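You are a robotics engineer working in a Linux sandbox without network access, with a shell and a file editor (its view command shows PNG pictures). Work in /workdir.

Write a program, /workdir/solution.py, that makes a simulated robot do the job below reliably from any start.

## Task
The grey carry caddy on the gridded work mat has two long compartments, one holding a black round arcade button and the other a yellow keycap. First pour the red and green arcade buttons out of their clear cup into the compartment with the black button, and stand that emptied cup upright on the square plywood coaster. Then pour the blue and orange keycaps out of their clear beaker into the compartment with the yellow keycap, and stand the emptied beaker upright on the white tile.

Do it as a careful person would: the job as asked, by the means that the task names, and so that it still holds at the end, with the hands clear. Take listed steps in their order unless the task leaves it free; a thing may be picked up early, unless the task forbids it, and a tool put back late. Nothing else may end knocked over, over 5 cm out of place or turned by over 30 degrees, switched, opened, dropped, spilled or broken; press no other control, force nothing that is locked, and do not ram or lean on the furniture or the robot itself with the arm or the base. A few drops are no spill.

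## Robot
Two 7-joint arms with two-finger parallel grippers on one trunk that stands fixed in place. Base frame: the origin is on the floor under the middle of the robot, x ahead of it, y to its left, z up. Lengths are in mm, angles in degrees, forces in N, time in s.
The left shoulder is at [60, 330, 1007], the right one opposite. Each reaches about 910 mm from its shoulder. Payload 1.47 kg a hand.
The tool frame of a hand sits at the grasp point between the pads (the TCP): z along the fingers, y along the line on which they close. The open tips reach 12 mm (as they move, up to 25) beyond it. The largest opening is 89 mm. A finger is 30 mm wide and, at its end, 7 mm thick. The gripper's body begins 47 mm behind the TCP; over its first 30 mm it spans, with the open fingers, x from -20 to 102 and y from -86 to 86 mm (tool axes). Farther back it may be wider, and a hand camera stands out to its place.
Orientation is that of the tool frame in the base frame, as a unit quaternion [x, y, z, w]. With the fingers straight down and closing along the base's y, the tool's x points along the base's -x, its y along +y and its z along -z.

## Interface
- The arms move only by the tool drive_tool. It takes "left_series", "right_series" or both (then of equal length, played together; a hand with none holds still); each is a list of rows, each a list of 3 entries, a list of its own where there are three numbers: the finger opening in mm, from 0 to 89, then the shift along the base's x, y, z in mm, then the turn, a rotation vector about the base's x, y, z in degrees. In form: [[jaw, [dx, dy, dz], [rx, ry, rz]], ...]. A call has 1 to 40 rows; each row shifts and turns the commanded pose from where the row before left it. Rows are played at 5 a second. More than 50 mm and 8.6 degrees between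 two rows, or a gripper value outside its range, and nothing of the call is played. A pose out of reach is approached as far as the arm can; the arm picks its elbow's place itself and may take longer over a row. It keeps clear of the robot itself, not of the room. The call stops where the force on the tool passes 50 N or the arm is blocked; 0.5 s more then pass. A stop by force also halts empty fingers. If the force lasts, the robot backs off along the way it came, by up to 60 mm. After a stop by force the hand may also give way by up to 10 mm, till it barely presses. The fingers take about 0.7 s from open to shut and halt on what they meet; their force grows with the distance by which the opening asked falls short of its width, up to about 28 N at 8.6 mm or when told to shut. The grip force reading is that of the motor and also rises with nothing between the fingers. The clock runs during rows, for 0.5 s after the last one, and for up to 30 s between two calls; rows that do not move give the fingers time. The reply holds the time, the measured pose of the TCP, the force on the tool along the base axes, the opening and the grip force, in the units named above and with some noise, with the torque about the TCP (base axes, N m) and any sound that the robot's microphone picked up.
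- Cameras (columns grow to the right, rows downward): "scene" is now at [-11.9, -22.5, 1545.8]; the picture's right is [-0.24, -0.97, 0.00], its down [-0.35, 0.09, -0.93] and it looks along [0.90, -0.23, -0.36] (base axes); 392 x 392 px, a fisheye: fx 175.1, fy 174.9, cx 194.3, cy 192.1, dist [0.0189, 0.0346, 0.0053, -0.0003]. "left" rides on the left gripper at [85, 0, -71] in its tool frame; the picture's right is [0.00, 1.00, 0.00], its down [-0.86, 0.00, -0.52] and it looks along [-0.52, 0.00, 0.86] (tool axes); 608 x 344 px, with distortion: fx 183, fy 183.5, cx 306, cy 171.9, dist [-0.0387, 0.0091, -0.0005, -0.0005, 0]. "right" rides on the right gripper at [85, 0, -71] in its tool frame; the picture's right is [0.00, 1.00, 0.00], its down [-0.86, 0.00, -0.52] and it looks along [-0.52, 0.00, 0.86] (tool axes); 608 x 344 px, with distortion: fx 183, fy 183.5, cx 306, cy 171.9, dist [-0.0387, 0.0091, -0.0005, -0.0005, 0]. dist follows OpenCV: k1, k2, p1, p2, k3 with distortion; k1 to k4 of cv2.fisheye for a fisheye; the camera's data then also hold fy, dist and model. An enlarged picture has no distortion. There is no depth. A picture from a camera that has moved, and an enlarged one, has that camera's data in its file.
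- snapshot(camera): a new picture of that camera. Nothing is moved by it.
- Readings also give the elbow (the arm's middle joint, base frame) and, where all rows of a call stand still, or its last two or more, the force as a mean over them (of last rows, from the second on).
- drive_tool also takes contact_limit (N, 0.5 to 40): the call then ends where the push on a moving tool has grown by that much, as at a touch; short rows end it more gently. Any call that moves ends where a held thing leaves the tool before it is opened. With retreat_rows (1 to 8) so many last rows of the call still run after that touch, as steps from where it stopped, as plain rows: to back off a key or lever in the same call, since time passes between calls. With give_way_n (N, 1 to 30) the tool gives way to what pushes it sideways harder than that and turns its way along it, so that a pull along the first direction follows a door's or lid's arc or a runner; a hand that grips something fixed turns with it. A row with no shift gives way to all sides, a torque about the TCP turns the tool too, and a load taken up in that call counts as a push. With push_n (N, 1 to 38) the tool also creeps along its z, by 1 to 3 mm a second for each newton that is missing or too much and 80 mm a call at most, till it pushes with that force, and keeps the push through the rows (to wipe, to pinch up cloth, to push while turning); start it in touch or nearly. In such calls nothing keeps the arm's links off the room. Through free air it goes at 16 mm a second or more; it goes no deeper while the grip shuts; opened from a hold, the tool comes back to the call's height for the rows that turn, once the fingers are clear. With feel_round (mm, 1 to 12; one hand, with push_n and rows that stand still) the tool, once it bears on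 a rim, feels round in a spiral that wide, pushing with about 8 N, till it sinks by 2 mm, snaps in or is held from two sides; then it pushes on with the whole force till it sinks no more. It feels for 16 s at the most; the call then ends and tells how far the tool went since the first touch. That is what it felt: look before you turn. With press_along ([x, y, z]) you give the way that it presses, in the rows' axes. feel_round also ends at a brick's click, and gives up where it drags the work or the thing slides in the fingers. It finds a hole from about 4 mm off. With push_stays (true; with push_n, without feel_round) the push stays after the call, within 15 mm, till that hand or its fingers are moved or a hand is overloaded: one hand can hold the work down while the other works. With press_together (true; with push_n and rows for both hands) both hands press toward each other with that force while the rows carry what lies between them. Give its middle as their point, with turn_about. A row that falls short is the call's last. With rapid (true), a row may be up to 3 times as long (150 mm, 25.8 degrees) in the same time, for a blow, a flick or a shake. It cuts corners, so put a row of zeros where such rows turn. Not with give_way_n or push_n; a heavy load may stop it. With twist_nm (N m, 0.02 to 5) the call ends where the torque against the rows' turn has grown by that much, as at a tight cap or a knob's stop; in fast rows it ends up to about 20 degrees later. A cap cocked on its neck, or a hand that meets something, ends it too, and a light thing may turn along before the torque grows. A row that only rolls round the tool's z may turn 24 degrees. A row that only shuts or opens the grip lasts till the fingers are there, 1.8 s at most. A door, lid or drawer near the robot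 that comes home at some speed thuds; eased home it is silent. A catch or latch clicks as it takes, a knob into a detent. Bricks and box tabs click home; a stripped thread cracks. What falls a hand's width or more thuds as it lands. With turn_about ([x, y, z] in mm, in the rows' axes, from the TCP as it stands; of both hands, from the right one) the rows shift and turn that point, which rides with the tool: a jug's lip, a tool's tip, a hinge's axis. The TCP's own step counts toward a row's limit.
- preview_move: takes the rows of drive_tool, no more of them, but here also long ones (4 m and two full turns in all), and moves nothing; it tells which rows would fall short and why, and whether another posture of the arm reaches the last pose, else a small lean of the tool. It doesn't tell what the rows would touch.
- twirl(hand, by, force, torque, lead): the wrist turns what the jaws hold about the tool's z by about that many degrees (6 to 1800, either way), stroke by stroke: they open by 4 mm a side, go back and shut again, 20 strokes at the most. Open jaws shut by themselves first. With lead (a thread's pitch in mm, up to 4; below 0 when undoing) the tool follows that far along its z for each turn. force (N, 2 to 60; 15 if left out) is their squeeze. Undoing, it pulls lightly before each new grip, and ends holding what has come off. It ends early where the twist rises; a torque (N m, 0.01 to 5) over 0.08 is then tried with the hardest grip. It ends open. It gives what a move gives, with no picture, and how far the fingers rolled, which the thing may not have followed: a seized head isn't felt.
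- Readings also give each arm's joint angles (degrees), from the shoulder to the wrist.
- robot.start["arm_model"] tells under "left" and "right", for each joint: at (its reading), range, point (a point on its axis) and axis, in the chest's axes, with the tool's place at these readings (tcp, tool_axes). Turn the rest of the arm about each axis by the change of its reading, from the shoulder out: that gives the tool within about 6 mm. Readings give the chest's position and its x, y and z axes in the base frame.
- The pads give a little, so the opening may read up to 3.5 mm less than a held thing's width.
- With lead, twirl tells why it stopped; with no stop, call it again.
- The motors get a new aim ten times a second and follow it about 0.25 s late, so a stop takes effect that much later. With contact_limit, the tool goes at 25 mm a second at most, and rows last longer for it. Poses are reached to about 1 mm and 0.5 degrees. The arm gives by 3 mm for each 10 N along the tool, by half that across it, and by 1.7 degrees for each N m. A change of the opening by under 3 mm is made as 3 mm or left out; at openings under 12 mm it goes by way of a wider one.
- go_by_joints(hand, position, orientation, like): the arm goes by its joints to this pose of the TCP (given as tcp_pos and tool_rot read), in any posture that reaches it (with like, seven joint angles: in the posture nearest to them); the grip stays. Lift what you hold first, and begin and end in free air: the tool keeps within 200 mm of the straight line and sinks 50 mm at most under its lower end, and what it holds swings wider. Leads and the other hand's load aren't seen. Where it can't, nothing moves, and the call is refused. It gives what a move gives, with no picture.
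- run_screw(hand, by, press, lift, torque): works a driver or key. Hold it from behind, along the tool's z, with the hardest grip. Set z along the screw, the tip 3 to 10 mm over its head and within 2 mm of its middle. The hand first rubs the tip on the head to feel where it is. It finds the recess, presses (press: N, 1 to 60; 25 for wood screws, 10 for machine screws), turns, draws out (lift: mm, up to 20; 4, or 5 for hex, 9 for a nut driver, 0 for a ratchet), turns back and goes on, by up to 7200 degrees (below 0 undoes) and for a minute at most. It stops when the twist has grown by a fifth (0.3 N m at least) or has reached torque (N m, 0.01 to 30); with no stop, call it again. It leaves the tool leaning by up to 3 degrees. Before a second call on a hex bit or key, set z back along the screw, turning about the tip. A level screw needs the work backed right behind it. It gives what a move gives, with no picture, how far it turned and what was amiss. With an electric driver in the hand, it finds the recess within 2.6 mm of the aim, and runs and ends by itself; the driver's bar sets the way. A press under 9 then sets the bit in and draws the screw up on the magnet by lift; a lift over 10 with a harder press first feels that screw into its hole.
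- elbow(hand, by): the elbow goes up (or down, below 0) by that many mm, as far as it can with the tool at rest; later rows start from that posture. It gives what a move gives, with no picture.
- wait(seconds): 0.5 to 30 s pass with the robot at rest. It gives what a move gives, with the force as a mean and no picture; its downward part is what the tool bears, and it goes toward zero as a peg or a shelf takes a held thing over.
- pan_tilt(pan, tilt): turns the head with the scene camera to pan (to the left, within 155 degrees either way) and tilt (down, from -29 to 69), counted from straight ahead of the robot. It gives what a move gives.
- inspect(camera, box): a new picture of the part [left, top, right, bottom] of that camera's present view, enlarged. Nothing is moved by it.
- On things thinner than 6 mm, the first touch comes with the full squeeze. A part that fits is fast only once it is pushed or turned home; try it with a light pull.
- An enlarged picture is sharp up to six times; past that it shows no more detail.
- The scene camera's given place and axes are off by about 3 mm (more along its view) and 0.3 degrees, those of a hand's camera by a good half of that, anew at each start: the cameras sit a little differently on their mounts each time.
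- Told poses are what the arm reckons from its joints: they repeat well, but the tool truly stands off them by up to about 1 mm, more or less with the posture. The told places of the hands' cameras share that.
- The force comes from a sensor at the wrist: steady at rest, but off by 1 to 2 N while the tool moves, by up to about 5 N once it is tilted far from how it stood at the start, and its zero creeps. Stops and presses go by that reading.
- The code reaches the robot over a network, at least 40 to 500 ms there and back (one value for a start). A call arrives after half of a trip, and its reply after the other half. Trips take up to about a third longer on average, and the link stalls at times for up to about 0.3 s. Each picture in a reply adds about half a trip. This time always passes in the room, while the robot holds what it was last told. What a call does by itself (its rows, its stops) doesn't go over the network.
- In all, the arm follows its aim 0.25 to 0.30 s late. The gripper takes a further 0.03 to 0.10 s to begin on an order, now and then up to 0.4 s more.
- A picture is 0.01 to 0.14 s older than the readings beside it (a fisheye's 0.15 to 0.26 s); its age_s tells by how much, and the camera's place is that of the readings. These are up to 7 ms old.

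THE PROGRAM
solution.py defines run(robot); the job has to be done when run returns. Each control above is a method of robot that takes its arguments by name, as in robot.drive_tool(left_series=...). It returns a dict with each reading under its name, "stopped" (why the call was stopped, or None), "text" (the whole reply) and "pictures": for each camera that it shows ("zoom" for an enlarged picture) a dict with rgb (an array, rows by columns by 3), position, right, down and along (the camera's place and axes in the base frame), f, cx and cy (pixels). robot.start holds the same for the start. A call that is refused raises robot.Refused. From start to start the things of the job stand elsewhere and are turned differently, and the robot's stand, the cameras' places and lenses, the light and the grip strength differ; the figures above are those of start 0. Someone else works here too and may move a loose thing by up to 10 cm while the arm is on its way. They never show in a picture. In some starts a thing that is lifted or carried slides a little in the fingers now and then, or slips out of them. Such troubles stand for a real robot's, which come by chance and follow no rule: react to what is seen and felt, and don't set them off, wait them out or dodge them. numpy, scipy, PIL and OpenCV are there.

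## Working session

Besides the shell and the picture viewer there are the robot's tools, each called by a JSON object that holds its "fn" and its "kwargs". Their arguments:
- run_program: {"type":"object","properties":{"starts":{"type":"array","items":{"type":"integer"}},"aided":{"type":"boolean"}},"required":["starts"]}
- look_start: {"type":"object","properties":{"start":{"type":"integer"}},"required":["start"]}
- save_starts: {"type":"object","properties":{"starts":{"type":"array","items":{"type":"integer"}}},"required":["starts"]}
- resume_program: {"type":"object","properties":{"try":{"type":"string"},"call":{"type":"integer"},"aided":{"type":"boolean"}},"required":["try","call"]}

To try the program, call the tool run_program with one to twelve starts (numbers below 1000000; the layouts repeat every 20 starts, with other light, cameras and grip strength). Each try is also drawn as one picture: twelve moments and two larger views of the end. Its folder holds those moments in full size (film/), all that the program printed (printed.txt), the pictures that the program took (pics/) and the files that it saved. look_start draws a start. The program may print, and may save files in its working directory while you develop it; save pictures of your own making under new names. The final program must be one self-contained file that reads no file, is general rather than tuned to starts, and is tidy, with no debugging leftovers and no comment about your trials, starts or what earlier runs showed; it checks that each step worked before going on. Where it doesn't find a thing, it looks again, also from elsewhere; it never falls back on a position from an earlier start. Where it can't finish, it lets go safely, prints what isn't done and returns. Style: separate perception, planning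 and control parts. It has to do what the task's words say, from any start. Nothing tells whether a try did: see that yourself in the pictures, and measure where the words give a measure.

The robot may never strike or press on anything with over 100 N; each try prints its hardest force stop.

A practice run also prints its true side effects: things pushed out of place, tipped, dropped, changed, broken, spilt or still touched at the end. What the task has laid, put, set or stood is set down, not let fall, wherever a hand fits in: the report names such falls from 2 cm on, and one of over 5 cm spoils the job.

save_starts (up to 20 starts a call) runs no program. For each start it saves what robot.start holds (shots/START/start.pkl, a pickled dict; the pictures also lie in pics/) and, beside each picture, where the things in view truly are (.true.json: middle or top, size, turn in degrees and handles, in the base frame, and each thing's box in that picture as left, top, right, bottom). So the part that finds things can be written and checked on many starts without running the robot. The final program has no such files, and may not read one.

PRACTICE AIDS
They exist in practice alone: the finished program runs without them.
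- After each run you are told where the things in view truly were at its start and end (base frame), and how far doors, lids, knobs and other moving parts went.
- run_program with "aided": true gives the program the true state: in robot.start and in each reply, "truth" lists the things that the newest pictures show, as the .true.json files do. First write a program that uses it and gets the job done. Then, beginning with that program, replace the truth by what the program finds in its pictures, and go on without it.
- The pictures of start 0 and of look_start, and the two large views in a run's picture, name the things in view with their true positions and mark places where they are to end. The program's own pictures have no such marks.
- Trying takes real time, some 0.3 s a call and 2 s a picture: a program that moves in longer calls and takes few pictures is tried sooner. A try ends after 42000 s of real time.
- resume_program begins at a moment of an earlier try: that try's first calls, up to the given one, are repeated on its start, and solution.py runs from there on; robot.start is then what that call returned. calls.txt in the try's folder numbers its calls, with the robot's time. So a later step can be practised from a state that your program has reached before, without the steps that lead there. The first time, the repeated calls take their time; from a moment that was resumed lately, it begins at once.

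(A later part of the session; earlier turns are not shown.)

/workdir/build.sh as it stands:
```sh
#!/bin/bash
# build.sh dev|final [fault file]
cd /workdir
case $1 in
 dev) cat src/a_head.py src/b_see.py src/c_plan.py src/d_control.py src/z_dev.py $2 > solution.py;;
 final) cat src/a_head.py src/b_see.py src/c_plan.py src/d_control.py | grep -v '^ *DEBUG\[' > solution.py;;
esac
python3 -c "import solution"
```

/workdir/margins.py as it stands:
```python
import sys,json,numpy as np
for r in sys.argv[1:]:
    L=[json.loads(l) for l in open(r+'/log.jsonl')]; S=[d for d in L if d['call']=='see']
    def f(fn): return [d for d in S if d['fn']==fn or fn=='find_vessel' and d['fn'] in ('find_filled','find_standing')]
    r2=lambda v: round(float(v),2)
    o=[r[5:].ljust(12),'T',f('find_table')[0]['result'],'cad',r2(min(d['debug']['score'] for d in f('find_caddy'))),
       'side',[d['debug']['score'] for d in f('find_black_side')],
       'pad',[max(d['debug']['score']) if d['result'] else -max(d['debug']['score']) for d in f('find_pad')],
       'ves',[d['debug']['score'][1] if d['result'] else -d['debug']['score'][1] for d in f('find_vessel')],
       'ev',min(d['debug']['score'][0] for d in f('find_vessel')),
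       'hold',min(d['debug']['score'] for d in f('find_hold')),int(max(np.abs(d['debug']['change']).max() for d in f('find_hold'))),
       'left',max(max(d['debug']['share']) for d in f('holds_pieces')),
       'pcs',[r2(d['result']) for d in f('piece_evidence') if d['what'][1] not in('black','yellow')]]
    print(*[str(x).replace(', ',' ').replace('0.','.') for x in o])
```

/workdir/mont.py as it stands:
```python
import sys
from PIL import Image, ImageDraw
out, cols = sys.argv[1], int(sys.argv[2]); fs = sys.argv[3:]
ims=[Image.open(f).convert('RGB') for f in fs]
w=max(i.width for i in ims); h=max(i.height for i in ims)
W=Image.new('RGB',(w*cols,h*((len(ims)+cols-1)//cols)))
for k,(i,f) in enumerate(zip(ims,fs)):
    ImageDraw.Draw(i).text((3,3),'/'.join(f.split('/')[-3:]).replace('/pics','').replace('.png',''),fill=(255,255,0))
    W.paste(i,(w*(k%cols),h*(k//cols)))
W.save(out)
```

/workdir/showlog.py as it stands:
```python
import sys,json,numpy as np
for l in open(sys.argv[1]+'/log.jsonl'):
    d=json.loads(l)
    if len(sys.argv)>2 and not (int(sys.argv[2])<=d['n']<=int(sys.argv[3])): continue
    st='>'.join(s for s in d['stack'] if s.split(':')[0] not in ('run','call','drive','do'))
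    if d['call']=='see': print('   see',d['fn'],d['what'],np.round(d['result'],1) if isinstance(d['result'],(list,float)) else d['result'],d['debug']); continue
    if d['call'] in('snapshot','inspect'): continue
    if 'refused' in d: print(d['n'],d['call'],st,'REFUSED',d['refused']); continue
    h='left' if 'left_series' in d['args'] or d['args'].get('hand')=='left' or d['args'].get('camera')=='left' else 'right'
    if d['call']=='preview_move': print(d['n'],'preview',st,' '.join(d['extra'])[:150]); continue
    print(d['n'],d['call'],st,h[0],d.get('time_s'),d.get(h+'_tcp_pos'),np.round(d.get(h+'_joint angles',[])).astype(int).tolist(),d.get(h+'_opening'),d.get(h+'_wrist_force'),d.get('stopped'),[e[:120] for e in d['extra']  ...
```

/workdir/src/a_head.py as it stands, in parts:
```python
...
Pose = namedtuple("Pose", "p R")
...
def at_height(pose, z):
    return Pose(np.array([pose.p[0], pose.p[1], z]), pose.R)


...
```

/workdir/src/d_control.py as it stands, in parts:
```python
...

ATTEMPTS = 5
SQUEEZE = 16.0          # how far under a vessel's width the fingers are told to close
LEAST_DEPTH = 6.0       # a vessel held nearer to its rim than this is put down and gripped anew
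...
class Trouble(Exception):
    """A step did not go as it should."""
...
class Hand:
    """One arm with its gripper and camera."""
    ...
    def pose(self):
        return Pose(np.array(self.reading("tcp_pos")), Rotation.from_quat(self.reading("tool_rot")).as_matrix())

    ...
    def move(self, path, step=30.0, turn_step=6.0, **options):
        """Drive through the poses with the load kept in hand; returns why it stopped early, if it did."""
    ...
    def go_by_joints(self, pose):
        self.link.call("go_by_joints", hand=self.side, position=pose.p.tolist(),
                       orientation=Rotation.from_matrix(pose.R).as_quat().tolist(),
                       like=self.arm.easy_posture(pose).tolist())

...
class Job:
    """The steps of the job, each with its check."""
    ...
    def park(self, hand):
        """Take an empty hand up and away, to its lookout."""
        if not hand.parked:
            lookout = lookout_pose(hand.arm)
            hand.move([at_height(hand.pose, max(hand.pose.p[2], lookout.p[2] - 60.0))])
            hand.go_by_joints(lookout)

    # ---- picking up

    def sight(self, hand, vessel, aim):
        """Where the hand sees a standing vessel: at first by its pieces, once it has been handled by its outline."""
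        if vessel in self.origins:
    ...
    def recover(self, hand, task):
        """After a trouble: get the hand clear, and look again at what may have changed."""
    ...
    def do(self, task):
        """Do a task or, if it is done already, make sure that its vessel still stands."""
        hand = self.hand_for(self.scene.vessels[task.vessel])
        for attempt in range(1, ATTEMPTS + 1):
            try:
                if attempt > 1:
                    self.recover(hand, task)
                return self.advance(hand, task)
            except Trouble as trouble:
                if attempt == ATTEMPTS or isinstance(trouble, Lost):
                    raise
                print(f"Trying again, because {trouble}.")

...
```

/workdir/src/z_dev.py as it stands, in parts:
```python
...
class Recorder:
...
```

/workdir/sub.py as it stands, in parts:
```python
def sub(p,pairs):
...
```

```bash
cd /workdir && python margins.py runs/026_start{82,2,22,102}; cat sl.sh; ./sl.sh runs/026_start102 | cut -c1-230 | sed -n 55,260p
```

```text
026_start82  T 812.0 cad .53 side [-1.11] pad [-.41 -.42 -.32 .61 .72 .6 .36 .61 .7 .56] ves [.59 .36 .48 .46 .37 .38 .5 .54 .52 .48 .47] ev 1.0 hold .39 2 left .0 pcs [.59 .54 .91 .82]
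026_start2   T 813.0 cad .3 side [-1.42] pad [-.42 -.42 -.28 .54 .74 .6 .74 .55 .33 .59 .7 .48] ves [.58 .4 .5 .46 .38 .4 .49 .52 .54 .49 .44] ev 1.0 hold .38 4 left .0 pcs [.53 .52 .91 .91]
026_start22  T 811.0 cad .6 side [-1.09] pad [-.34 -.37 -.35 .57 .69 .5 .31 .6 .69 .51] ves [.54 .37 .47 .47 .32 .4 .45 .52 .51 .46 .39] ev 1.0 hold .36 4 left .0 pcs [.99 .64 .69 .77]
026_start102 T 813.0 cad .49 side [-.85] pad [-.38 -.38 -.25 .63 .7] ves [.6 .32 .5 .47 .39 -.18 -.15 -.18 -.22 .52 .42 .37 .38] ev 1.0 hold .41 4 left .0 pcs []
#!/bin/bash
python3 showlog.py $@ | grep -v "preview\|pan_tilt" | sed -E 's/(advance|collect):[0-9]+>//; s/>move:[0-9]+//; s/:[0-9]+//g; s/<genexpr>>//; s/\[-?[0-9]+(, -?[0-9]+){6}\]//; s/drive_tool //; s/; the commanded pose is now the measured one//; s/ None \[\]//' | cut -c1-200
72 pick_up>retrieve>find_loose>close_views>follow r 193.3 [517.0, -600.7, 1034.0]  88.9 [0.1, 0.1, 0.5]
76 pick_up>retrieve>find_loose>close_views>follow r 199.5 [496.8, -553.2, 1021.2]  88.9 [0.3, -0.1, 0.6]
80 pick_up>retrieve>find_loose>close_views>follow r 204.8 [451.2, -622.0, 1019.7]  88.9 [0.3, 0.0, 0.3]
   see find_standing ['cup'] None {'score': [1.0, 0.18], 'each': [0.22, 0.22, 0.08, 0.18]}
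   see find_lying ['cup'] [ 593.4 -555.2  845. ] {'score': [1.0, 0.48], 'both': [0.48, 0.24], 'az': 288.0}
84 pick_up>retrieve>find_loose>close_views>follow r 239.3 [552.7, -550.0, 1020.7]  88.9 [0.3, 0.1, 0.7]
88 pick_up>retrieve>find_loose>close_views>follow r 243.0 [594.9, -560.0, 1031.0]  88.9 [0.5, 0.0, 0.9]
92 pick_up>retrieve>find_loose>close_views>follow r 248.4 [571.7, -531.5, 1020.3]  88.9 [0.2, 0.0, 0.6]
96 pick_up>retrieve>find_loose>close_views>follow r 253.8 [534.4, -605.2, 1021.0]  88.9 [0.3, -0.1, 0.4]
   see find_lying ['cup'] [ 593.4 -555.2  845. ] {'score': [1.0, 0.48], 'both': [0.48, 0.21], 'az': 288.0}
99 pick_up>retrieve>park r 270.8 [534.0, -605.8, 1141.6]  88.9 [0.2, -0.3, 0.3]
100 go_by_joints pick_up>retrieve>park>go_by_joints REFUSED it found no way there; nothing moved
101 recover>withdraw>let_go>set_jaw r 272.9 [534.3, -605.3, 1141.4]  88.9 [0.3, -0.3, 0.3]
102 recover>withdraw>let_go r 275.4 [491.4, -613.0, 1237.4]  88.9 [0.3, -0.4, 0.3]
103 recover>withdraw>park r 276.5 [491.6, -612.9, 1237.1]  88.9 [0.3, -0.2, 0.3]
104 go_by_joints recover>withdraw>park>go_by_joints r 279.8 [500.5, -379.4, 1202.7]  88.9 [0.2, -0.3, 0.6]
   see find_caddy [] [ 700. -192.  813.    0.] {'score': 0.604327529668808}
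110 pick_up>retrieve>find_loose>close_views>follow r 291.7 [541.4, -529.3, 1057.4]  88.9 [0.1, -0.1, 0.3]
114 pick_up>retrieve>find_loose>close_views>follow r 296.0 [583.3, -537.8, 1066.4]  88.9 [0.3, 0.0, 0.5]
118 pick_up>retrieve>find_loose>close_views>follow r 302.3 [555.2, -491.8, 1052.2]  88.9 [0.1, 0.0, 0.4]
122 pick_up>retrieve>find_loose>close_views>follow r 307.5 [522.1, -569.8, 1052.9]  88.9 [0.2, 0.2, 0.2]
   see find_standing ['cup'] None {'score': [1.0, 0.15], 'each': [0.14, 0.11, 0.31, 0.04]}
   see find_lying ['cup'] [ 593.9 -555.   845. ] {'score': [1.0, 0.46], 'both': [0.46, 0.2], 'az': 288.0}
126 pick_up>retrieve>find_loose>close_views>follow r 341.8 [555.6, -567.8, 1024.8]  88.9 [0.0, -0.2, 0.8]
130 pick_up>retrieve>find_loose>close_views>follow r 345.6 [594.7, -559.4, 1032.0]  88.9 [0.1, 0.1, 0.6]
134 pick_up>retrieve>find_loose>close_views>follow r 350.8 [571.6, -531.0, 1020.3]  88.9 [0.2, -0.1, 0.3]
138 pick_up>retrieve>find_loose>close_views>follow r 356.1 [555.4, -637.3, 1022.3]  88.9 [0.6, -0.2, 0.4]
   see find_lying ['cup'] [ 593.9 -555.   845. ] {'score': [1.0, 0.47], 'both': [0.47, 0.19], 'az': 288.0}
141 pick_up>retrieve>park r 370.4 [554.7, -636.9, 1142.0]  88.9 [0.1, -0.2, 0.0]
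142 go_by_joints pick_up>retrieve>park>go_by_joints r 373.1 [499.4, -379.8, 1201.7]  88.9 [0.4, 0.0, 0.4]
143 pick_up>retrieve>stand_up>centre_wrist>follow r 379.0 [499.3, -380.2, 1202.2]  88.9 [0.1, 0.0, 0.4]
145 pick_up>retrieve>stand_up>follow r 385.1 [617.9, -627.6, 961.4]  88.9 [0.3, 0.0, 0.8]
146 pick_up>retrieve>stand_up>feel_way>follow r 390.3 [612.4, -612.3, 857.1]  88.9 [0.3, -0.1, 0.6]
147 pick_up>retrieve>stand_up>grip>set_jaw r 392.0 [612.1, -612.9, 857.5]  72.8 [0.5, -0.1, 1.0]
148 pick_up>retrieve>stand_up>follow r 393.8 [612.6, -612.5, 902.2]  58.1 [0.3, 0.0, 0.4] stopped in row 5 (right hand): the held thing left the tool []
149 recover>withdraw>let_go>set_jaw r 395.8 [613.0, -612.3, 902.4]  88.9 [0.3, 0.0, 0.4]
150 recover>withdraw>let_go r 398.3 [616.7, -628.2, 1006.1]  88.9 [0.3, -0.3, 0.4]
151 recover>withdraw>park r 399.7 [617.1, -628.0, 1037.0]  88.9 [0.4, -0.2, 0.6] None ['right hand out of reach, approached as far as the arm can: row 2 (row 2: the arm is stretched; short by 24.0 mm 
152 go_by_joints recover>withdraw>park>go_by_joints r 402.9 [499.6, -379.5, 1202.2]  88.9 [0.3, 0.1, 0.1]
   see find_caddy [] [ 700. -192.  813.    0.] {'score': 0.6041485816240311}
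158 pick_up>retrieve>find_loose>close_views>follow r 416.4 [541.9, -529.4, 1025.8]  88.9 [0.3, -0.2, 0.2]
162 pick_up>retrieve>find_loose>close_views>follow r 420.1 [583.8, -535.9, 1035.0]  88.9 [0.6, -0.1, 0.6]
166 pick_up>retrieve>find_loose>close_views>follow r 426.3 [555.6, -493.3, 1020.8]  88.9 [0.7, 0.4, 1.0]
170 pick_up>retrieve>find_loose>close_views>follow r 431.7 [522.8, -567.8, 1020.9]  88.9 [1.3, 0.0, 0.0]
   see find_standing ['cup'] None {'score': [1.0, 0.18], 'each': [0.16, 0.2, 0.21, 0.15]}
   see find_lying ['cup'] [ 604.1 -562.3  845. ] {'score': [1.0, 0.48], 'both': [0.48, 0.25], 'az': 286.0}
174 pick_up>retrieve>find_loose>close_views>follow r 466.0 [562.1, -557.4, 1020.1]  88.9 [0.4, -0.1, 0.4]
178 pick_up>retrieve>find_loose>close_views>follow r 469.7 [602.8, -568.7, 1031.5]  88.9 [0.5, -0.4, 0.6]
182 pick_up>retrieve>find_loose>close_views>follow r 475.1 [581.5, -537.2, 1018.7]  88.9 [0.5, 0.0, 0.4]
186 pick_up>retrieve>find_loose>close_views>follow r 480.5 [543.3, -613.3, 1020.6]  88.9 [0.7, 0.2, 0.2]
   see find_lying ['cup'] [ 604.6 -562.3  845. ] {'score': [1.0, 0.5], 'both': [0.5, 0.22], 'az': 286.0}
189 pick_up>retrieve>park r 498.1 [542.9, -613.2, 1141.5]  88.9 [0.6, 0.2, 0.3]
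190 go_by_joints pick_up>retrieve>park>go_by_joints r 501.1 [499.6, -379.9, 1202.5]  88.9 [0.4, 0.1, 0.5]
191 pick_up>retrieve>stand_up>centre_wrist>follow r 507.1 [499.7, -379.9, 1202.2]  88.9 [0.7, 0.2, 0.4]
193 pick_up>retrieve>stand_up>follow r 513.7 [625.7, -636.6, 960.0]  88.9 [0.6, 0.2, 0.0]
194 pick_up>retrieve>stand_up>feel_way>follow r 518.8 [621.7, -620.7, 858.4]  88.9 [0.7, 0.3, 0.7]
195 pick_up>retrieve>stand_up>grip>set_jaw r 520.5 [621.4, -620.9, 858.9]  73.8 [0.6, -0.1, 1.7]
196 pick_up>retrieve>stand_up>follow r 522.7 [622.0, -620.0, 916.3]  73.8 [0.7, 0.3, 0.2]
198 pick_up>retrieve>stand_up>withdraw>follow r 528.5 [649.9, -468.2, 944.5]  74.5 [0.4, -0.1, -0.6]
200 pick_up>retrieve>stand_up>withdraw>follow r 533.4 [650.4, -472.1, 900.0]  74.5 [0.9, -0.5, -0.5]
201 pick_up>retrieve>stand_up>withdraw>set_down r 536.7 [650.7, -471.7, 882.0]  74.5 [1.0, 0.1, -0.2] stopped in row 12 (right hand): the force on the tool changed by as much as was asked; the command
202 pick_up>retrieve>stand_up>withdraw>set_down>let_go>set_jaw r 538.4 [650.7, -471.8, 882.1]  88.9 [0.7, 0.0, -0.3]
203 pick_up>retrieve>stand_up>withdraw>set_down>let_go r 540.8 [559.7, -517.3, 908.7]  88.9 [0.7, 0.0, -0.5]
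204 pick_up>retrieve>stand_up>withdraw>park r 543.3 [560.4, -518.1, 1141.6]  88.9 [1.1, -0.1, -0.4]
205 go_by_joints pick_up>retrieve>stand_up>withdraw>park>go_by_joints r 548.2 [499.0, -379.3, 1202.3]  88.9 [0.7, 0.1, 0.3]
207 pick_up>approach>follow r 552.1 [586.3, -505.8, 951.7]  88.9 [1.0, -0.5, 0.2]
   see find_standing ['cup'] None {'score': [1.0, 0.22], 'each': [0.22]}
209 recover>withdraw>let_go>set_jaw r 554.5 [586.3, -504.8, 951.2]  88.9 [0.8, -0.1, 0.0]
210 recover>withdraw>let_go r 557.2 [520.1, -538.4, 1025.5]  88.9 [0.8, 0.1, -0.2]
211 recover>withdraw>park r 558.9 [520.2, -538.2, 1142.3]  88.9 [1.1, 0.0, -0.3]
212 go_by_joints recover>withdraw>park>go_by_joints r 561.0 [499.2, -380.4, 1202.5]  88.9 [1.1, 0.4, 0.0]
   see find_caddy [] [ 700. -192.  813.    0.] {'score': 0.6126932054758072}
218 pick_up>retrieve>find_loose>close_views>follow r 575.1 [600.7, -451.7, 1026.8]  88.9 [0.8, 0.4, 0.6]
222 pick_up>retrieve>find_loose>close_views>follow r 578.8 [643.8, -452.8, 1034.1]  88.9 [0.8, 0.0, 1.0]
226 pick_up>retrieve>find_loose>close_views>follow r 583.6 [607.8, -413.8, 1019.8]  88.9 [0.6, 0.4, 0.2]
230 pick_up>retrieve>find_loose>close_views>follow r 590.6 [579.7, -507.4, 1015.7]  88.9 [1.0, 0.2, 0.1]
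   see find_standing ['cup'] [ 711. -443.  813.] {'score': [1.0, 0.52], 'each': [0.49, 0.52, 0.54, 0.52]}
233 pick_up>retrieve>park r 598.5 [579.5, -507.8, 1142.4]  88.9 [1.0, 0.2, 0.0]
234 go_by_joints pick_up>retrieve>park>go_by_joints r 602.0 [499.9, -380.1, 1202.1]  88.9 [0.9, 0.2, 0.1]
236 pick_up>approach>follow r 606.2 [638.0, -470.4, 951.3]  88.9 [0.7, -0.5, -0.5]
   see find_standing ['cup'] [ 713. -442.  813.] {'score': [1.0, 0.42], 'each': [0.42]}
238 pick_up>approach>feel_way>follow r 610.0 [671.3, -456.4, 916.7]  88.9 [0.9, 0.1, -0.2]
   see find_standing ['cup'] [ 712. -441.  813.] {'score': [1.0, 0.37], 'each': [0.37]}
240 pick_up>approach>feel_way>follow r 614.1 [708.3, -443.0, 877.6]  88.9 [0.9, 0.0, -0.2]
   see find_standing ['cup'] [ 713. -440.  813.] {'score': [1.0, 0.38], 'each': [0.38]}
242 pick_up>grip>set_jaw r 616.8 [708.0, -443.2, 877.4]  73.8 [0.8, -0.4, 0.4]
243 pick_up>follow r 618.7 [708.0, -442.2, 917.6]  73.8 [0.8, -0.1, -0.5]
   see find_hold ['cup'] [44.4  1.  47.4] {'score': 0.41, 'change': [2.0, 1.0, -1.0, 0.0]}
246 stand>hover_over>follow r 624.9 [652.1, -499.2, 947.0]  58.1 [0.9, -0.2, -0.2] stopped in row 6 (right hand): the held thing left the tool []
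247 withdraw>let_go>set_jaw r 626.7 [652.0, -499.0, 946.6]  88.9 [0.9, -0.1, -0.1]
248 withdraw>let_go r 630.1 [580.6, -516.0, 1021.7]  88.9 [0.9, -0.1, 0.1]
249 withdraw>park r 632.1 [580.3, -515.6, 1142.7]  88.9 [1.0, -0.2, -0.2]
250 go_by_joints withdraw>park>go_by_joints r 634.3 [500.8, -379.6, 1202.2]  88.9 [1.0, -0.3, 0.1]
```

View /workdir/runs/026_start102/film.png

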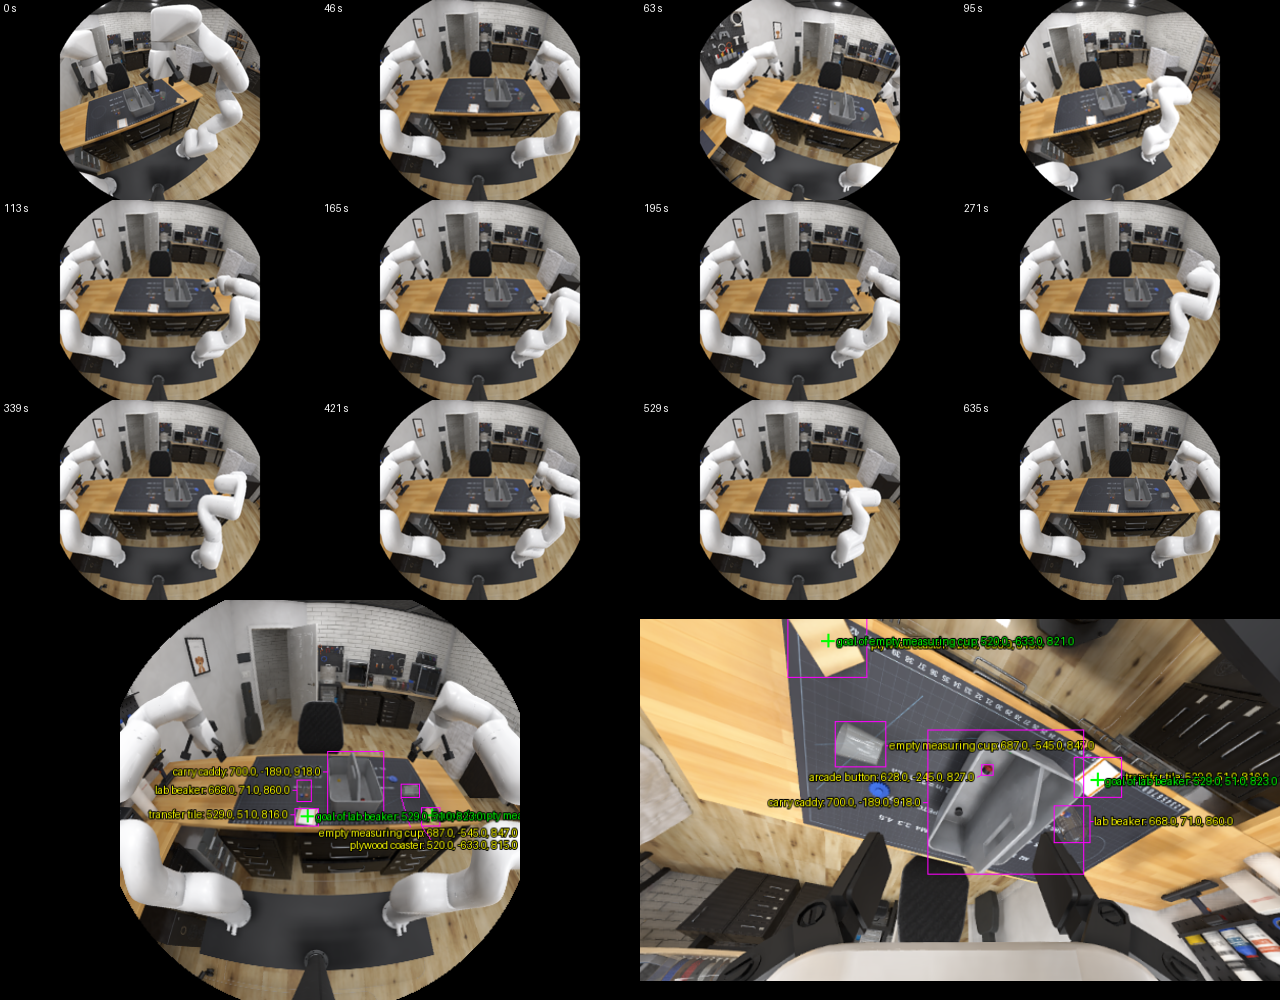

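```bash
cd /workdir && grep '"find_pad"' runs/026_start22/log.jsonl | cut -c1-330 | head -5; ls runs/026_start22/pics/*.png | head -22 | tr '\n' ' '; sed -n '/^def find_pad/,/^# ----/p' src/b_see.py; ./sl.sh runs/026_start102 | cut -c1-200 | sed -n 36,55p
```

```text
{"n": 10, "call": "see", "fn": "find_pad", "what": ["coaster"], "result": null, "debug": {"score": [0.13, 0.33, 0.21, 0.21, 0.34]}, "stack": [], "args": {}}
{"n": 14, "call": "see", "fn": "find_pad", "what": ["coaster"], "result": null, "debug": {"score": [0.13, 0.2, 0.37]}, "stack": [], "args": {}}
{"n": 22, "call": "see", "fn": "find_pad", "what": ["coaster"], "result": null, "debug": {"score": [0.15, 0.35, 0.21]}, "stack": [], "args": {}}
{"n": 30, "call": "see", "fn": "find_pad", "what": ["coaster"], "result": [521.0, -630.5, 816.0], "debug": {"score": [0.57, 0.36, 0.16]}, "stack": [], "args": {}}
{"n": 30, "call": "see", "fn": "find_pad", "what": ["tile"], "result": [529.5, 50.0, 818.0], "debug": {"score": [0.62, 0.69, 0.66, 0.59, 0.44]}, "stack": [], "args": {}}
runs/026_start22/pics/000_left.png runs/026_start22/pics/000_right.png runs/026_start22/pics/000_scene.png runs/026_start22/pics/003_left.png runs/026_start22/pics/005_left.png runs/026_start22/pics/008_right.png runs/026_start22/pics/010_right.png runs/026_start22/pics/013_zoom.png runs/026_start22/pics/016_zoom.png runs/026_start22/pics/017_left.png runs/026_start22/pics/018_right.png runs/026_start22/pics/020_zoom.png runs/026_start22/pics/023_left.png runs/026_start22/pics/026_right.png runs/026_start22/pics/030_zoom.png runs/026_start22/pics/033_left.png runs/026_start22/pics/036_right.png runs/026_start22/pics/042_right.png runs/026_start22/pics/045_right.png runs/026_start22/pics/047_right.png runs/026_start22/pics/051_right.png runs/026_start22/pics/055_right.png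 def find_pad(views, pad, caddy, near=None):
    """The middle of a pad's top, found as a bright square of its size and colour; None if it is not seen."""
    z, found = caddy.centre[2] + pad.thickness, []
    for view in views:
        centre, _, yaw = match_pad(view, pad, caddy, Grid(z, 4.0, near, 200.0), np.arange(0.0, 90.0, 5.0))
        found.append(match_pad(view, pad, caddy, Grid(z, 1.5, centre, pad.side), yaw + span(4.0, 1.0)))
    centre, score, _ = max(found, key=lambda match: match[1])
    DEBUG['score'] = [round(f[1], 2) for f in found]
    expected = near is not None and level_gap(centre, near) < 25.0
    return centre if score > (0.2 if expected else 0.45) else None


# ---- the loose pieces
42 pour>bring_over>carry>follow r 109.2 [651.8, -470.3, 1022.1]  73.8 [0.3, -0.3, -0.4]
   see find_hold ['cup'] [42.2  1.  46.7] {'score': 0.41, 'change': [-1.0, 1.0, -1.0, 1.0]}
   see find_caddy [] [ 700. -192.  813.    0.] {'score': 0.6471999138593674}
47 pour>bring_over>carry>follow r 124.3 [701.4, -258.2, 1022.2]  73.8 [0.1, -0.4, -0.3]
   see find_hold ['cup'] [43.6  0.  45.1] {'score': 0.45, 'change': [-1.0, 0.0, -1.0, 3.0]}
   see find_caddy [] [ 700. -192.  813.    0.] {'score': 0.5623955279588699}
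52 pour>tip>follow r 144.8 [670.6, -263.8, 983.6]  73.5 [0.2, -0.4, -0.6] None ['heard: thud, thud']
53 pour>tip>follow r 147.0 [658.7, -265.0, 982.4]  73.5 [0.2, -0.5, -0.7]
54 wait pour>tip r 148.9 [658.9, -264.9, 982.7]  73.5 [0.1, -0.5, -0.6]
55 pour>tip>follow r 156.4 [701.7, -258.6, 1022.4]  73.5 [0.2, -0.2, -0.1]
   see find_hold ['cup'] [44.2  1.  45.5] {'score': 0.51, 'change': [0.0, 1.0, -1.0, 2.5]}
   see holds_pieces ['cup'] False {'share': [0.0, 0.0]}
58 stand>hover_over>follow r 164.8 [521.0, -621.4, 907.6]  58.1 [0.1, -0.2, 0.5] stopped in row 20 (right hand): the held thing left the tool []
59 recover>withdraw>let_go>set_jaw r 166.9 [521.1, -621.3, 907.7]  88.9 [0.1, -0.3, 0.3]
60 recover>withdraw>let_go r 169.5 [443.8, -619.7, 978.3]  88.9 [0.2, -0.3, 0.1]
61 recover>withdraw>park r 171.7 [443.8, -620.3, 1143.2]  88.9 [0.3, -0.4, 0.1]
62 go_by_joints recover>withdraw>park>go_by_joints r 174.5 [499.9, -380.6, 1202.1]  88.9 [0.1, -0.1, 0.6]
   see find_caddy [] [ 700. -192.  813.    0.] {'score': 0.6057054251432419}
68 pick_up>retrieve>find_loose>close_views>follow r 189.5 [479.0, -584.6, 1026.0]  88.9 [0.1, -0.2, 0.5]
72 pick_up>retrieve>find_loose>close_views>follow r 193.3 [517.0, -600.7, 1034.0]  88.9 [0.1, 0.1, 0.5]
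```

```bash
cd /workdir && python mont.py /workdir/view/a.png 3 $(ls runs/026_start22/pics/*.png | grep -v 000_ | sed -n '3,5p;9,14p')
```

```text
(no output)
```

View /workdir/view/a.png

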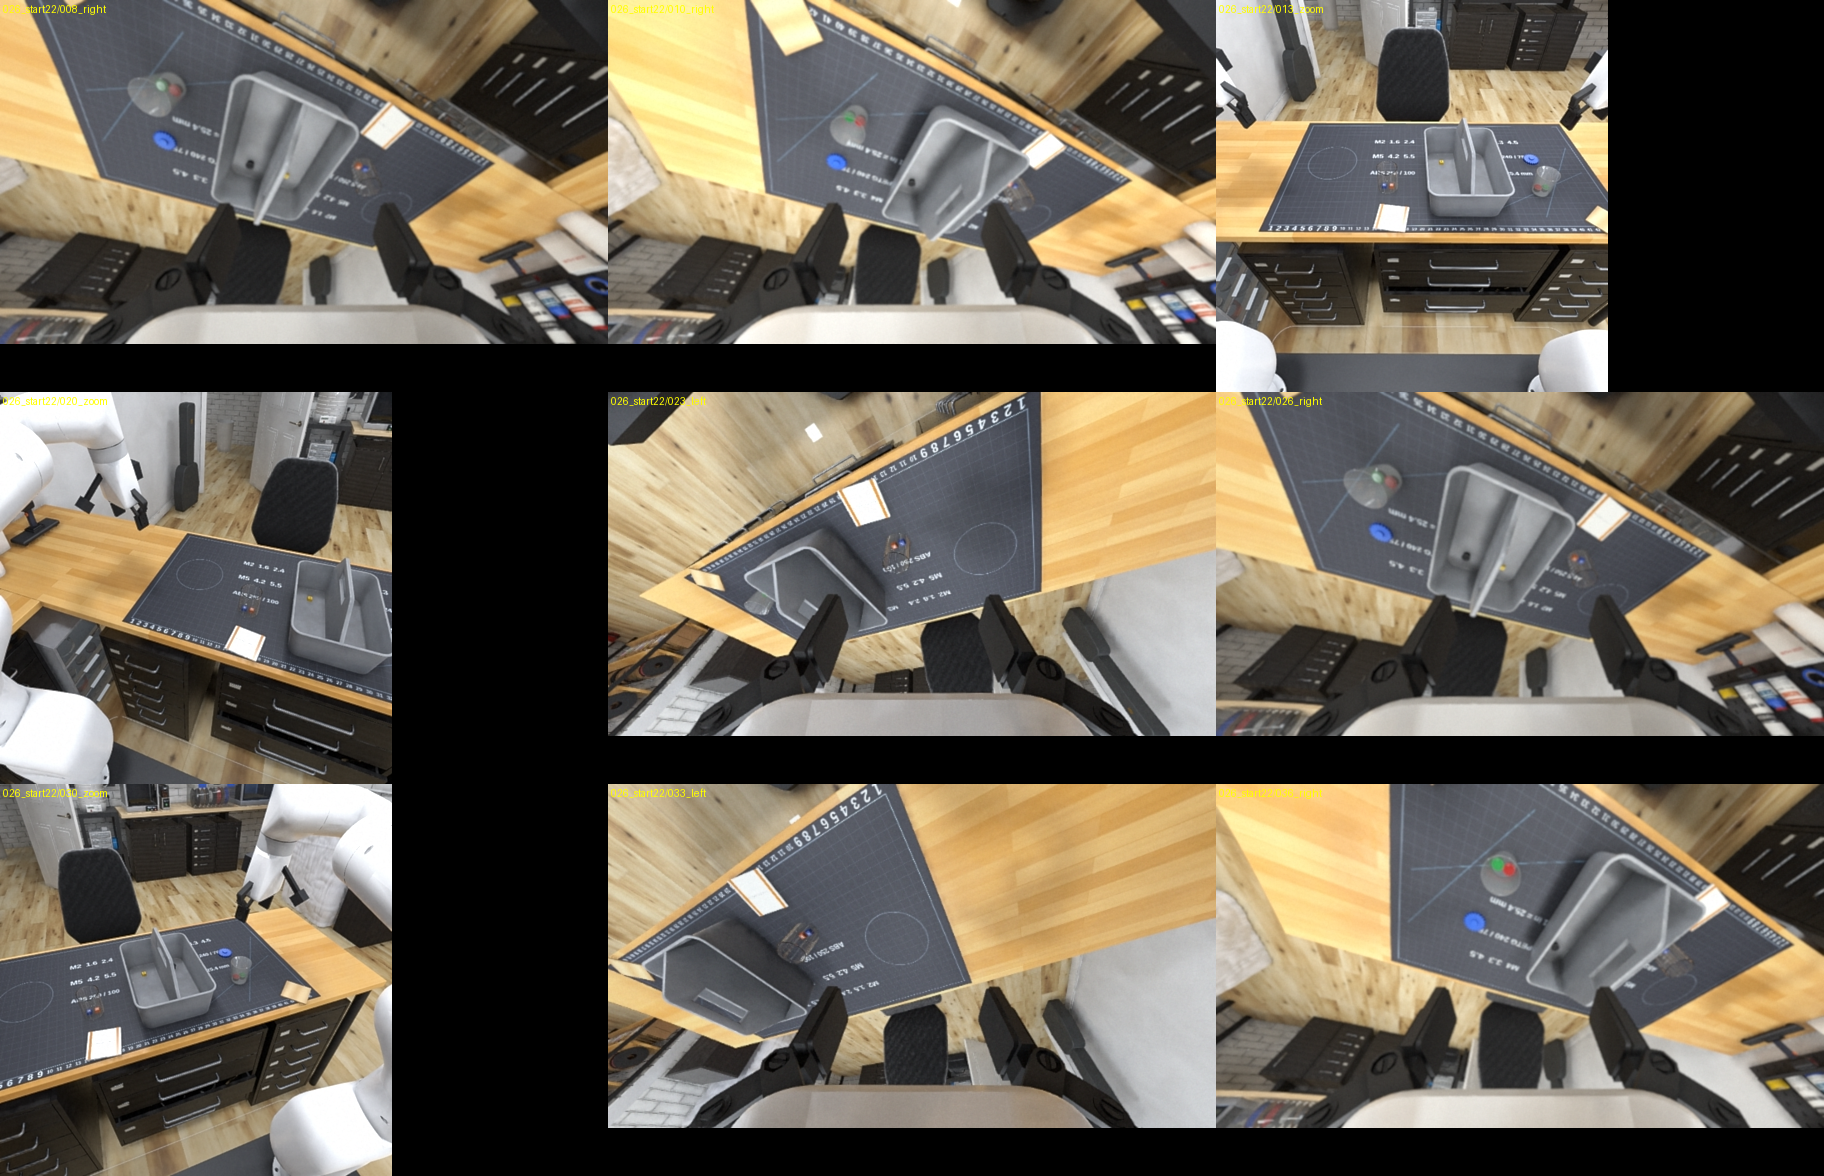

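```bash
cd /workdir && cp -r src src_v3 && cat sub.py && python - <<'E'
from sub import sub
sub('d_control.py',[
("ATTEMPTS = 5\n","ATTEMPTS = 5            # how often a single step is tried\nRECOVERIES = 12         # how often a task is taken up again after a trouble\n"),
("""        for attempt in range(1, ATTEMPTS + 1):
            try:
                if attempt > 1:
                    self.recover(hand, task)
""","""        for troubles in itertools.count():
            try:
                if troubles:
                    self.recover(hand, task)
"""),
("if attempt == ATTEMPTS or isinstance(trouble, Lost):","if troubles == RECOVERIES or isinstance(trouble, Lost):"),
("""            hand.move([at_height(hand.pose, max(hand.pose.p[2], lookout.p[2] - 60.0))])
            hand.go_by_joints(lookout)
""","""            hand.move([at_height(hand.pose, max(hand.pose.p[2], lookout.p[2] - 60.0))])
            try:
                hand.go_by_joints(lookout)
            except Trouble:
                hand.move([Pose(lookout.p, hand.pose.R)])
                hand.go_by_joints(lookout)
"""),
])
E
diff src_v3/d_control.py src/d_control.py; cat src/stub.py; grep '"n": 99,' runs/026_start102/log.jsonl | python -c "
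import sys,json
d=json.loads(sys.stdin.readline()); print({k:d[k] for k in d if k.startswith('right')})"
```

```text
def sub(p,pairs):
    s=open('/workdir/src/'+p).read()
    for a,b in pairs:
        if isinstance(a,tuple):
            i=s.index(a[0]); j=s.index(a[1],i); s=s[:i]+b+s[j:]
        else:
            assert s.count(a)==1,(p,a,s.count(a))
            s=s.replace(a,b)
    open('/workdir/src/'+p,'w').write(s)
5c5,6
< ATTEMPTS = 5
---
> ATTEMPTS = 5            # how often a single step is tried
> RECOVERIES = 12         # how often a task is taken up again after a trouble
274c275,279
<             hand.go_by_joints(lookout)
---
>             try:
>                 hand.go_by_joints(lookout)
>             except Trouble:
>                 hand.move([Pose(lookout.p, hand.pose.R)])
>                 hand.go_by_joints(lookout)
478c483
<         for attempt in range(1, ATTEMPTS + 1):
---
>         for troubles in itertools.count():
480c485
<                 if attempt > 1:
---
>                 if troubles:
484c489
<                 if attempt == ATTEMPTS or isinstance(trouble, Lost):
---
>                 if troubles == RECOVERIES or isinstance(trouble, Lost):
class View:
    def __init__(s, picture, hand=False): s.picture = picture
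NAMES = {'cup':'empty measuring cup','beaker':'lab beaker','coaster':'plywood coaster','tile':'transfer tile'}
def find_table(views): return 813.0
def find_caddy(views, table):
    c = TRUTH['caddy']
    ys = sorted(c.values(), key=lambda t: t['top'][1])
    return Caddy([np.mean([t['top'][0] for t in ys]), np.mean([t['top'][1] for t in ys]), 813], ys[0]['yaw'])
def find_vessel(views, vessel, level, near=None):
    t = TRUTH[NAMES[vessel.name]]; return np.r_[t['centre'][:2], level]
def find_pad(views, pad, table, near=None):
    t = TRUTH[NAMES[pad.name]]; return np.r_[t['centre'][:2], table + pad.thickness]
def find_marker(view, caddy, colour): return -1 if colour == 'black' else 1
def find_hold(view, vessel, pose, hold):
    t = TRUTH[NAMES[vessel.name]]
    centre = pose.R.T @ (np.array(t['centre']) - pose.p)
    return Pose(centre - hold.R[:, 2] * vessel.height / 2, hold.R)
{'right_tcp_pos': [534.0, -605.8, 1141.6], 'right_tool_rot': [-0.345, 0.914, -0.038, 0.208], 'right_wrist_force': [0.2, -0.3, 0.3], 'right_torque': [0.03, 0.03, 0.03], 'right_opening': 88.9, 'right_finger_force': 0.1, 'right_joint angles': [41.4, 24.7, -97.8, 92.1, 47.0, 81.8, 80.7], 'right_elbow': [180.9, -291.9, 1275.7], "right joints allow a turn about the tool's z of": [100.0, -270.0]}
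```

```bash
cd /workdir && cat > src/fault_p.py <<'E'

def run(robot):
    global REC
    REC = Recorder(robot)
    try:
        job = Job(REC); job.park(job.hands[1]); print('parked', job.hands[1].parked)
    finally: REC.log.close()
E
./build.sh dev src/fault_p.py
```

```text
(no output)
```

{"fn": "resume_program", "kwargs": {"try": "026_start102", "call": 99, "aided": true}}

```text
start 102: the program ran to its end; ended at 276 s after 2 calls; force stops 0; side effects: measuring cup tipped; picture: runs/027_start102/film.png
truly, at the start (base frame, mm): empty measuring cup middle [655.0, -469.0, 856.0], turned -90.0 degrees; caddy top [700.0, -248.0, 817.0], turned 0.0 degrees; arcade button middle [655.0, -456.0, 827.0], turned -90.0 degrees; arcade button middle [655.0, -482.0, 827.0], turned -90.0 degrees; plywood coaster middle [520.0, -633.0, 815.0], turned -49.0 degrees; lab beaker middle [668.0, 71.0, 860.0], turned 0.0 degrees; caddy top [700.0, -131.0, 817.0], turned 0.0 degrees; transfer tile middle [529.0, 51.0, 816.0], turned -98.0 degrees
truly, at the end (base frame, mm): empty measuring cup middle [607.0, -595.0, 847.0], turned -158.0 degrees; caddy top [700.0, -248.0, 817.0], turned 0.0 degrees; arcade button middle [628.0, -245.0, 827.0], turned -96.0 degrees; arcade button middle [550.0, -223.0, 827.0], turned 173.0 degrees; plywood coaster middle [520.0, -633.0, 815.0], turned -49.0 degrees; lab beaker middle [668.0, 71.0, 860.0], turned 0.0 degrees; caddy top [700.0, -131.0, 817.0], turned 0.0 degrees; transfer tile middle [529.0, 51.0, 816.0], turned -98.0 degrees; carry caddy middle [700.0, -189.0, 918.0], turned 0.0 degrees
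truly, parts that move: end cabinet first drawer slides from 0 (shut) to 383 (open) mm: 0 at the start, 0 to 0 on the way, 0 at the end; wide cabinet first drawer slides from 0 (shut) to 317 (open) mm: 0 at the start, 0 to 0 on the way, 0 at the end
parked True
```

```bash
cd /workdir && cat > src/fault_p.py <<'E'

def run(robot):
    global REC
    REC = Recorder(robot)
    real = Hand.go_by_joints
    def once(self, pose):
        Hand.go_by_joints = real
        raise Trouble('forced refusal')
    Hand.go_by_joints = once
    try:
        job = Job(REC); job.park(job.hands[1]); print('parked', job.hands[1].parked)
    finally: REC.log.close()
E
./build.sh dev src/fault_p.py
```

```text
(no output)
```

{"fn": "resume_program", "kwargs": {"try": "026_start102", "call": 99, "aided": true}}

```text
start 102: the program ran to its end; ended at 279 s after 3 calls; force stops 0; side effects: measuring cup tipped; picture: runs/028_start102/film.png
truly, at the start (base frame, mm): empty measuring cup middle [655.0, -469.0, 856.0], turned -90.0 degrees; caddy top [700.0, -248.0, 817.0], turned 0.0 degrees; arcade button middle [655.0, -456.0, 827.0], turned -90.0 degrees; arcade button middle [655.0, -482.0, 827.0], turned -90.0 degrees; plywood coaster middle [520.0, -633.0, 815.0], turned -49.0 degrees; lab beaker middle [668.0, 71.0, 860.0], turned 0.0 degrees; caddy top [700.0, -131.0, 817.0], turned 0.0 degrees; transfer tile middle [529.0, 51.0, 816.0], turned -98.0 degrees
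truly, at the end (base frame, mm): empty measuring cup middle [607.0, -595.0, 847.0], turned -158.0 degrees; caddy top [700.0, -248.0, 817.0], turned 0.0 degrees; arcade button middle [628.0, -245.0, 827.0], turned -96.0 degrees; plywood coaster middle [520.0, -633.0, 815.0], turned -49.0 degrees; lab beaker middle [668.0, 71.0, 860.0], turned 0.0 degrees; caddy top [700.0, -131.0, 817.0], turned 0.0 degrees; transfer tile middle [529.0, 51.0, 816.0], turned -98.0 degrees; carry caddy middle [700.0, -189.0, 918.0], turned 0.0 degrees
parked True
```

```bash
cd /workdir && ./build.sh dev
```

```text
(no output)
```

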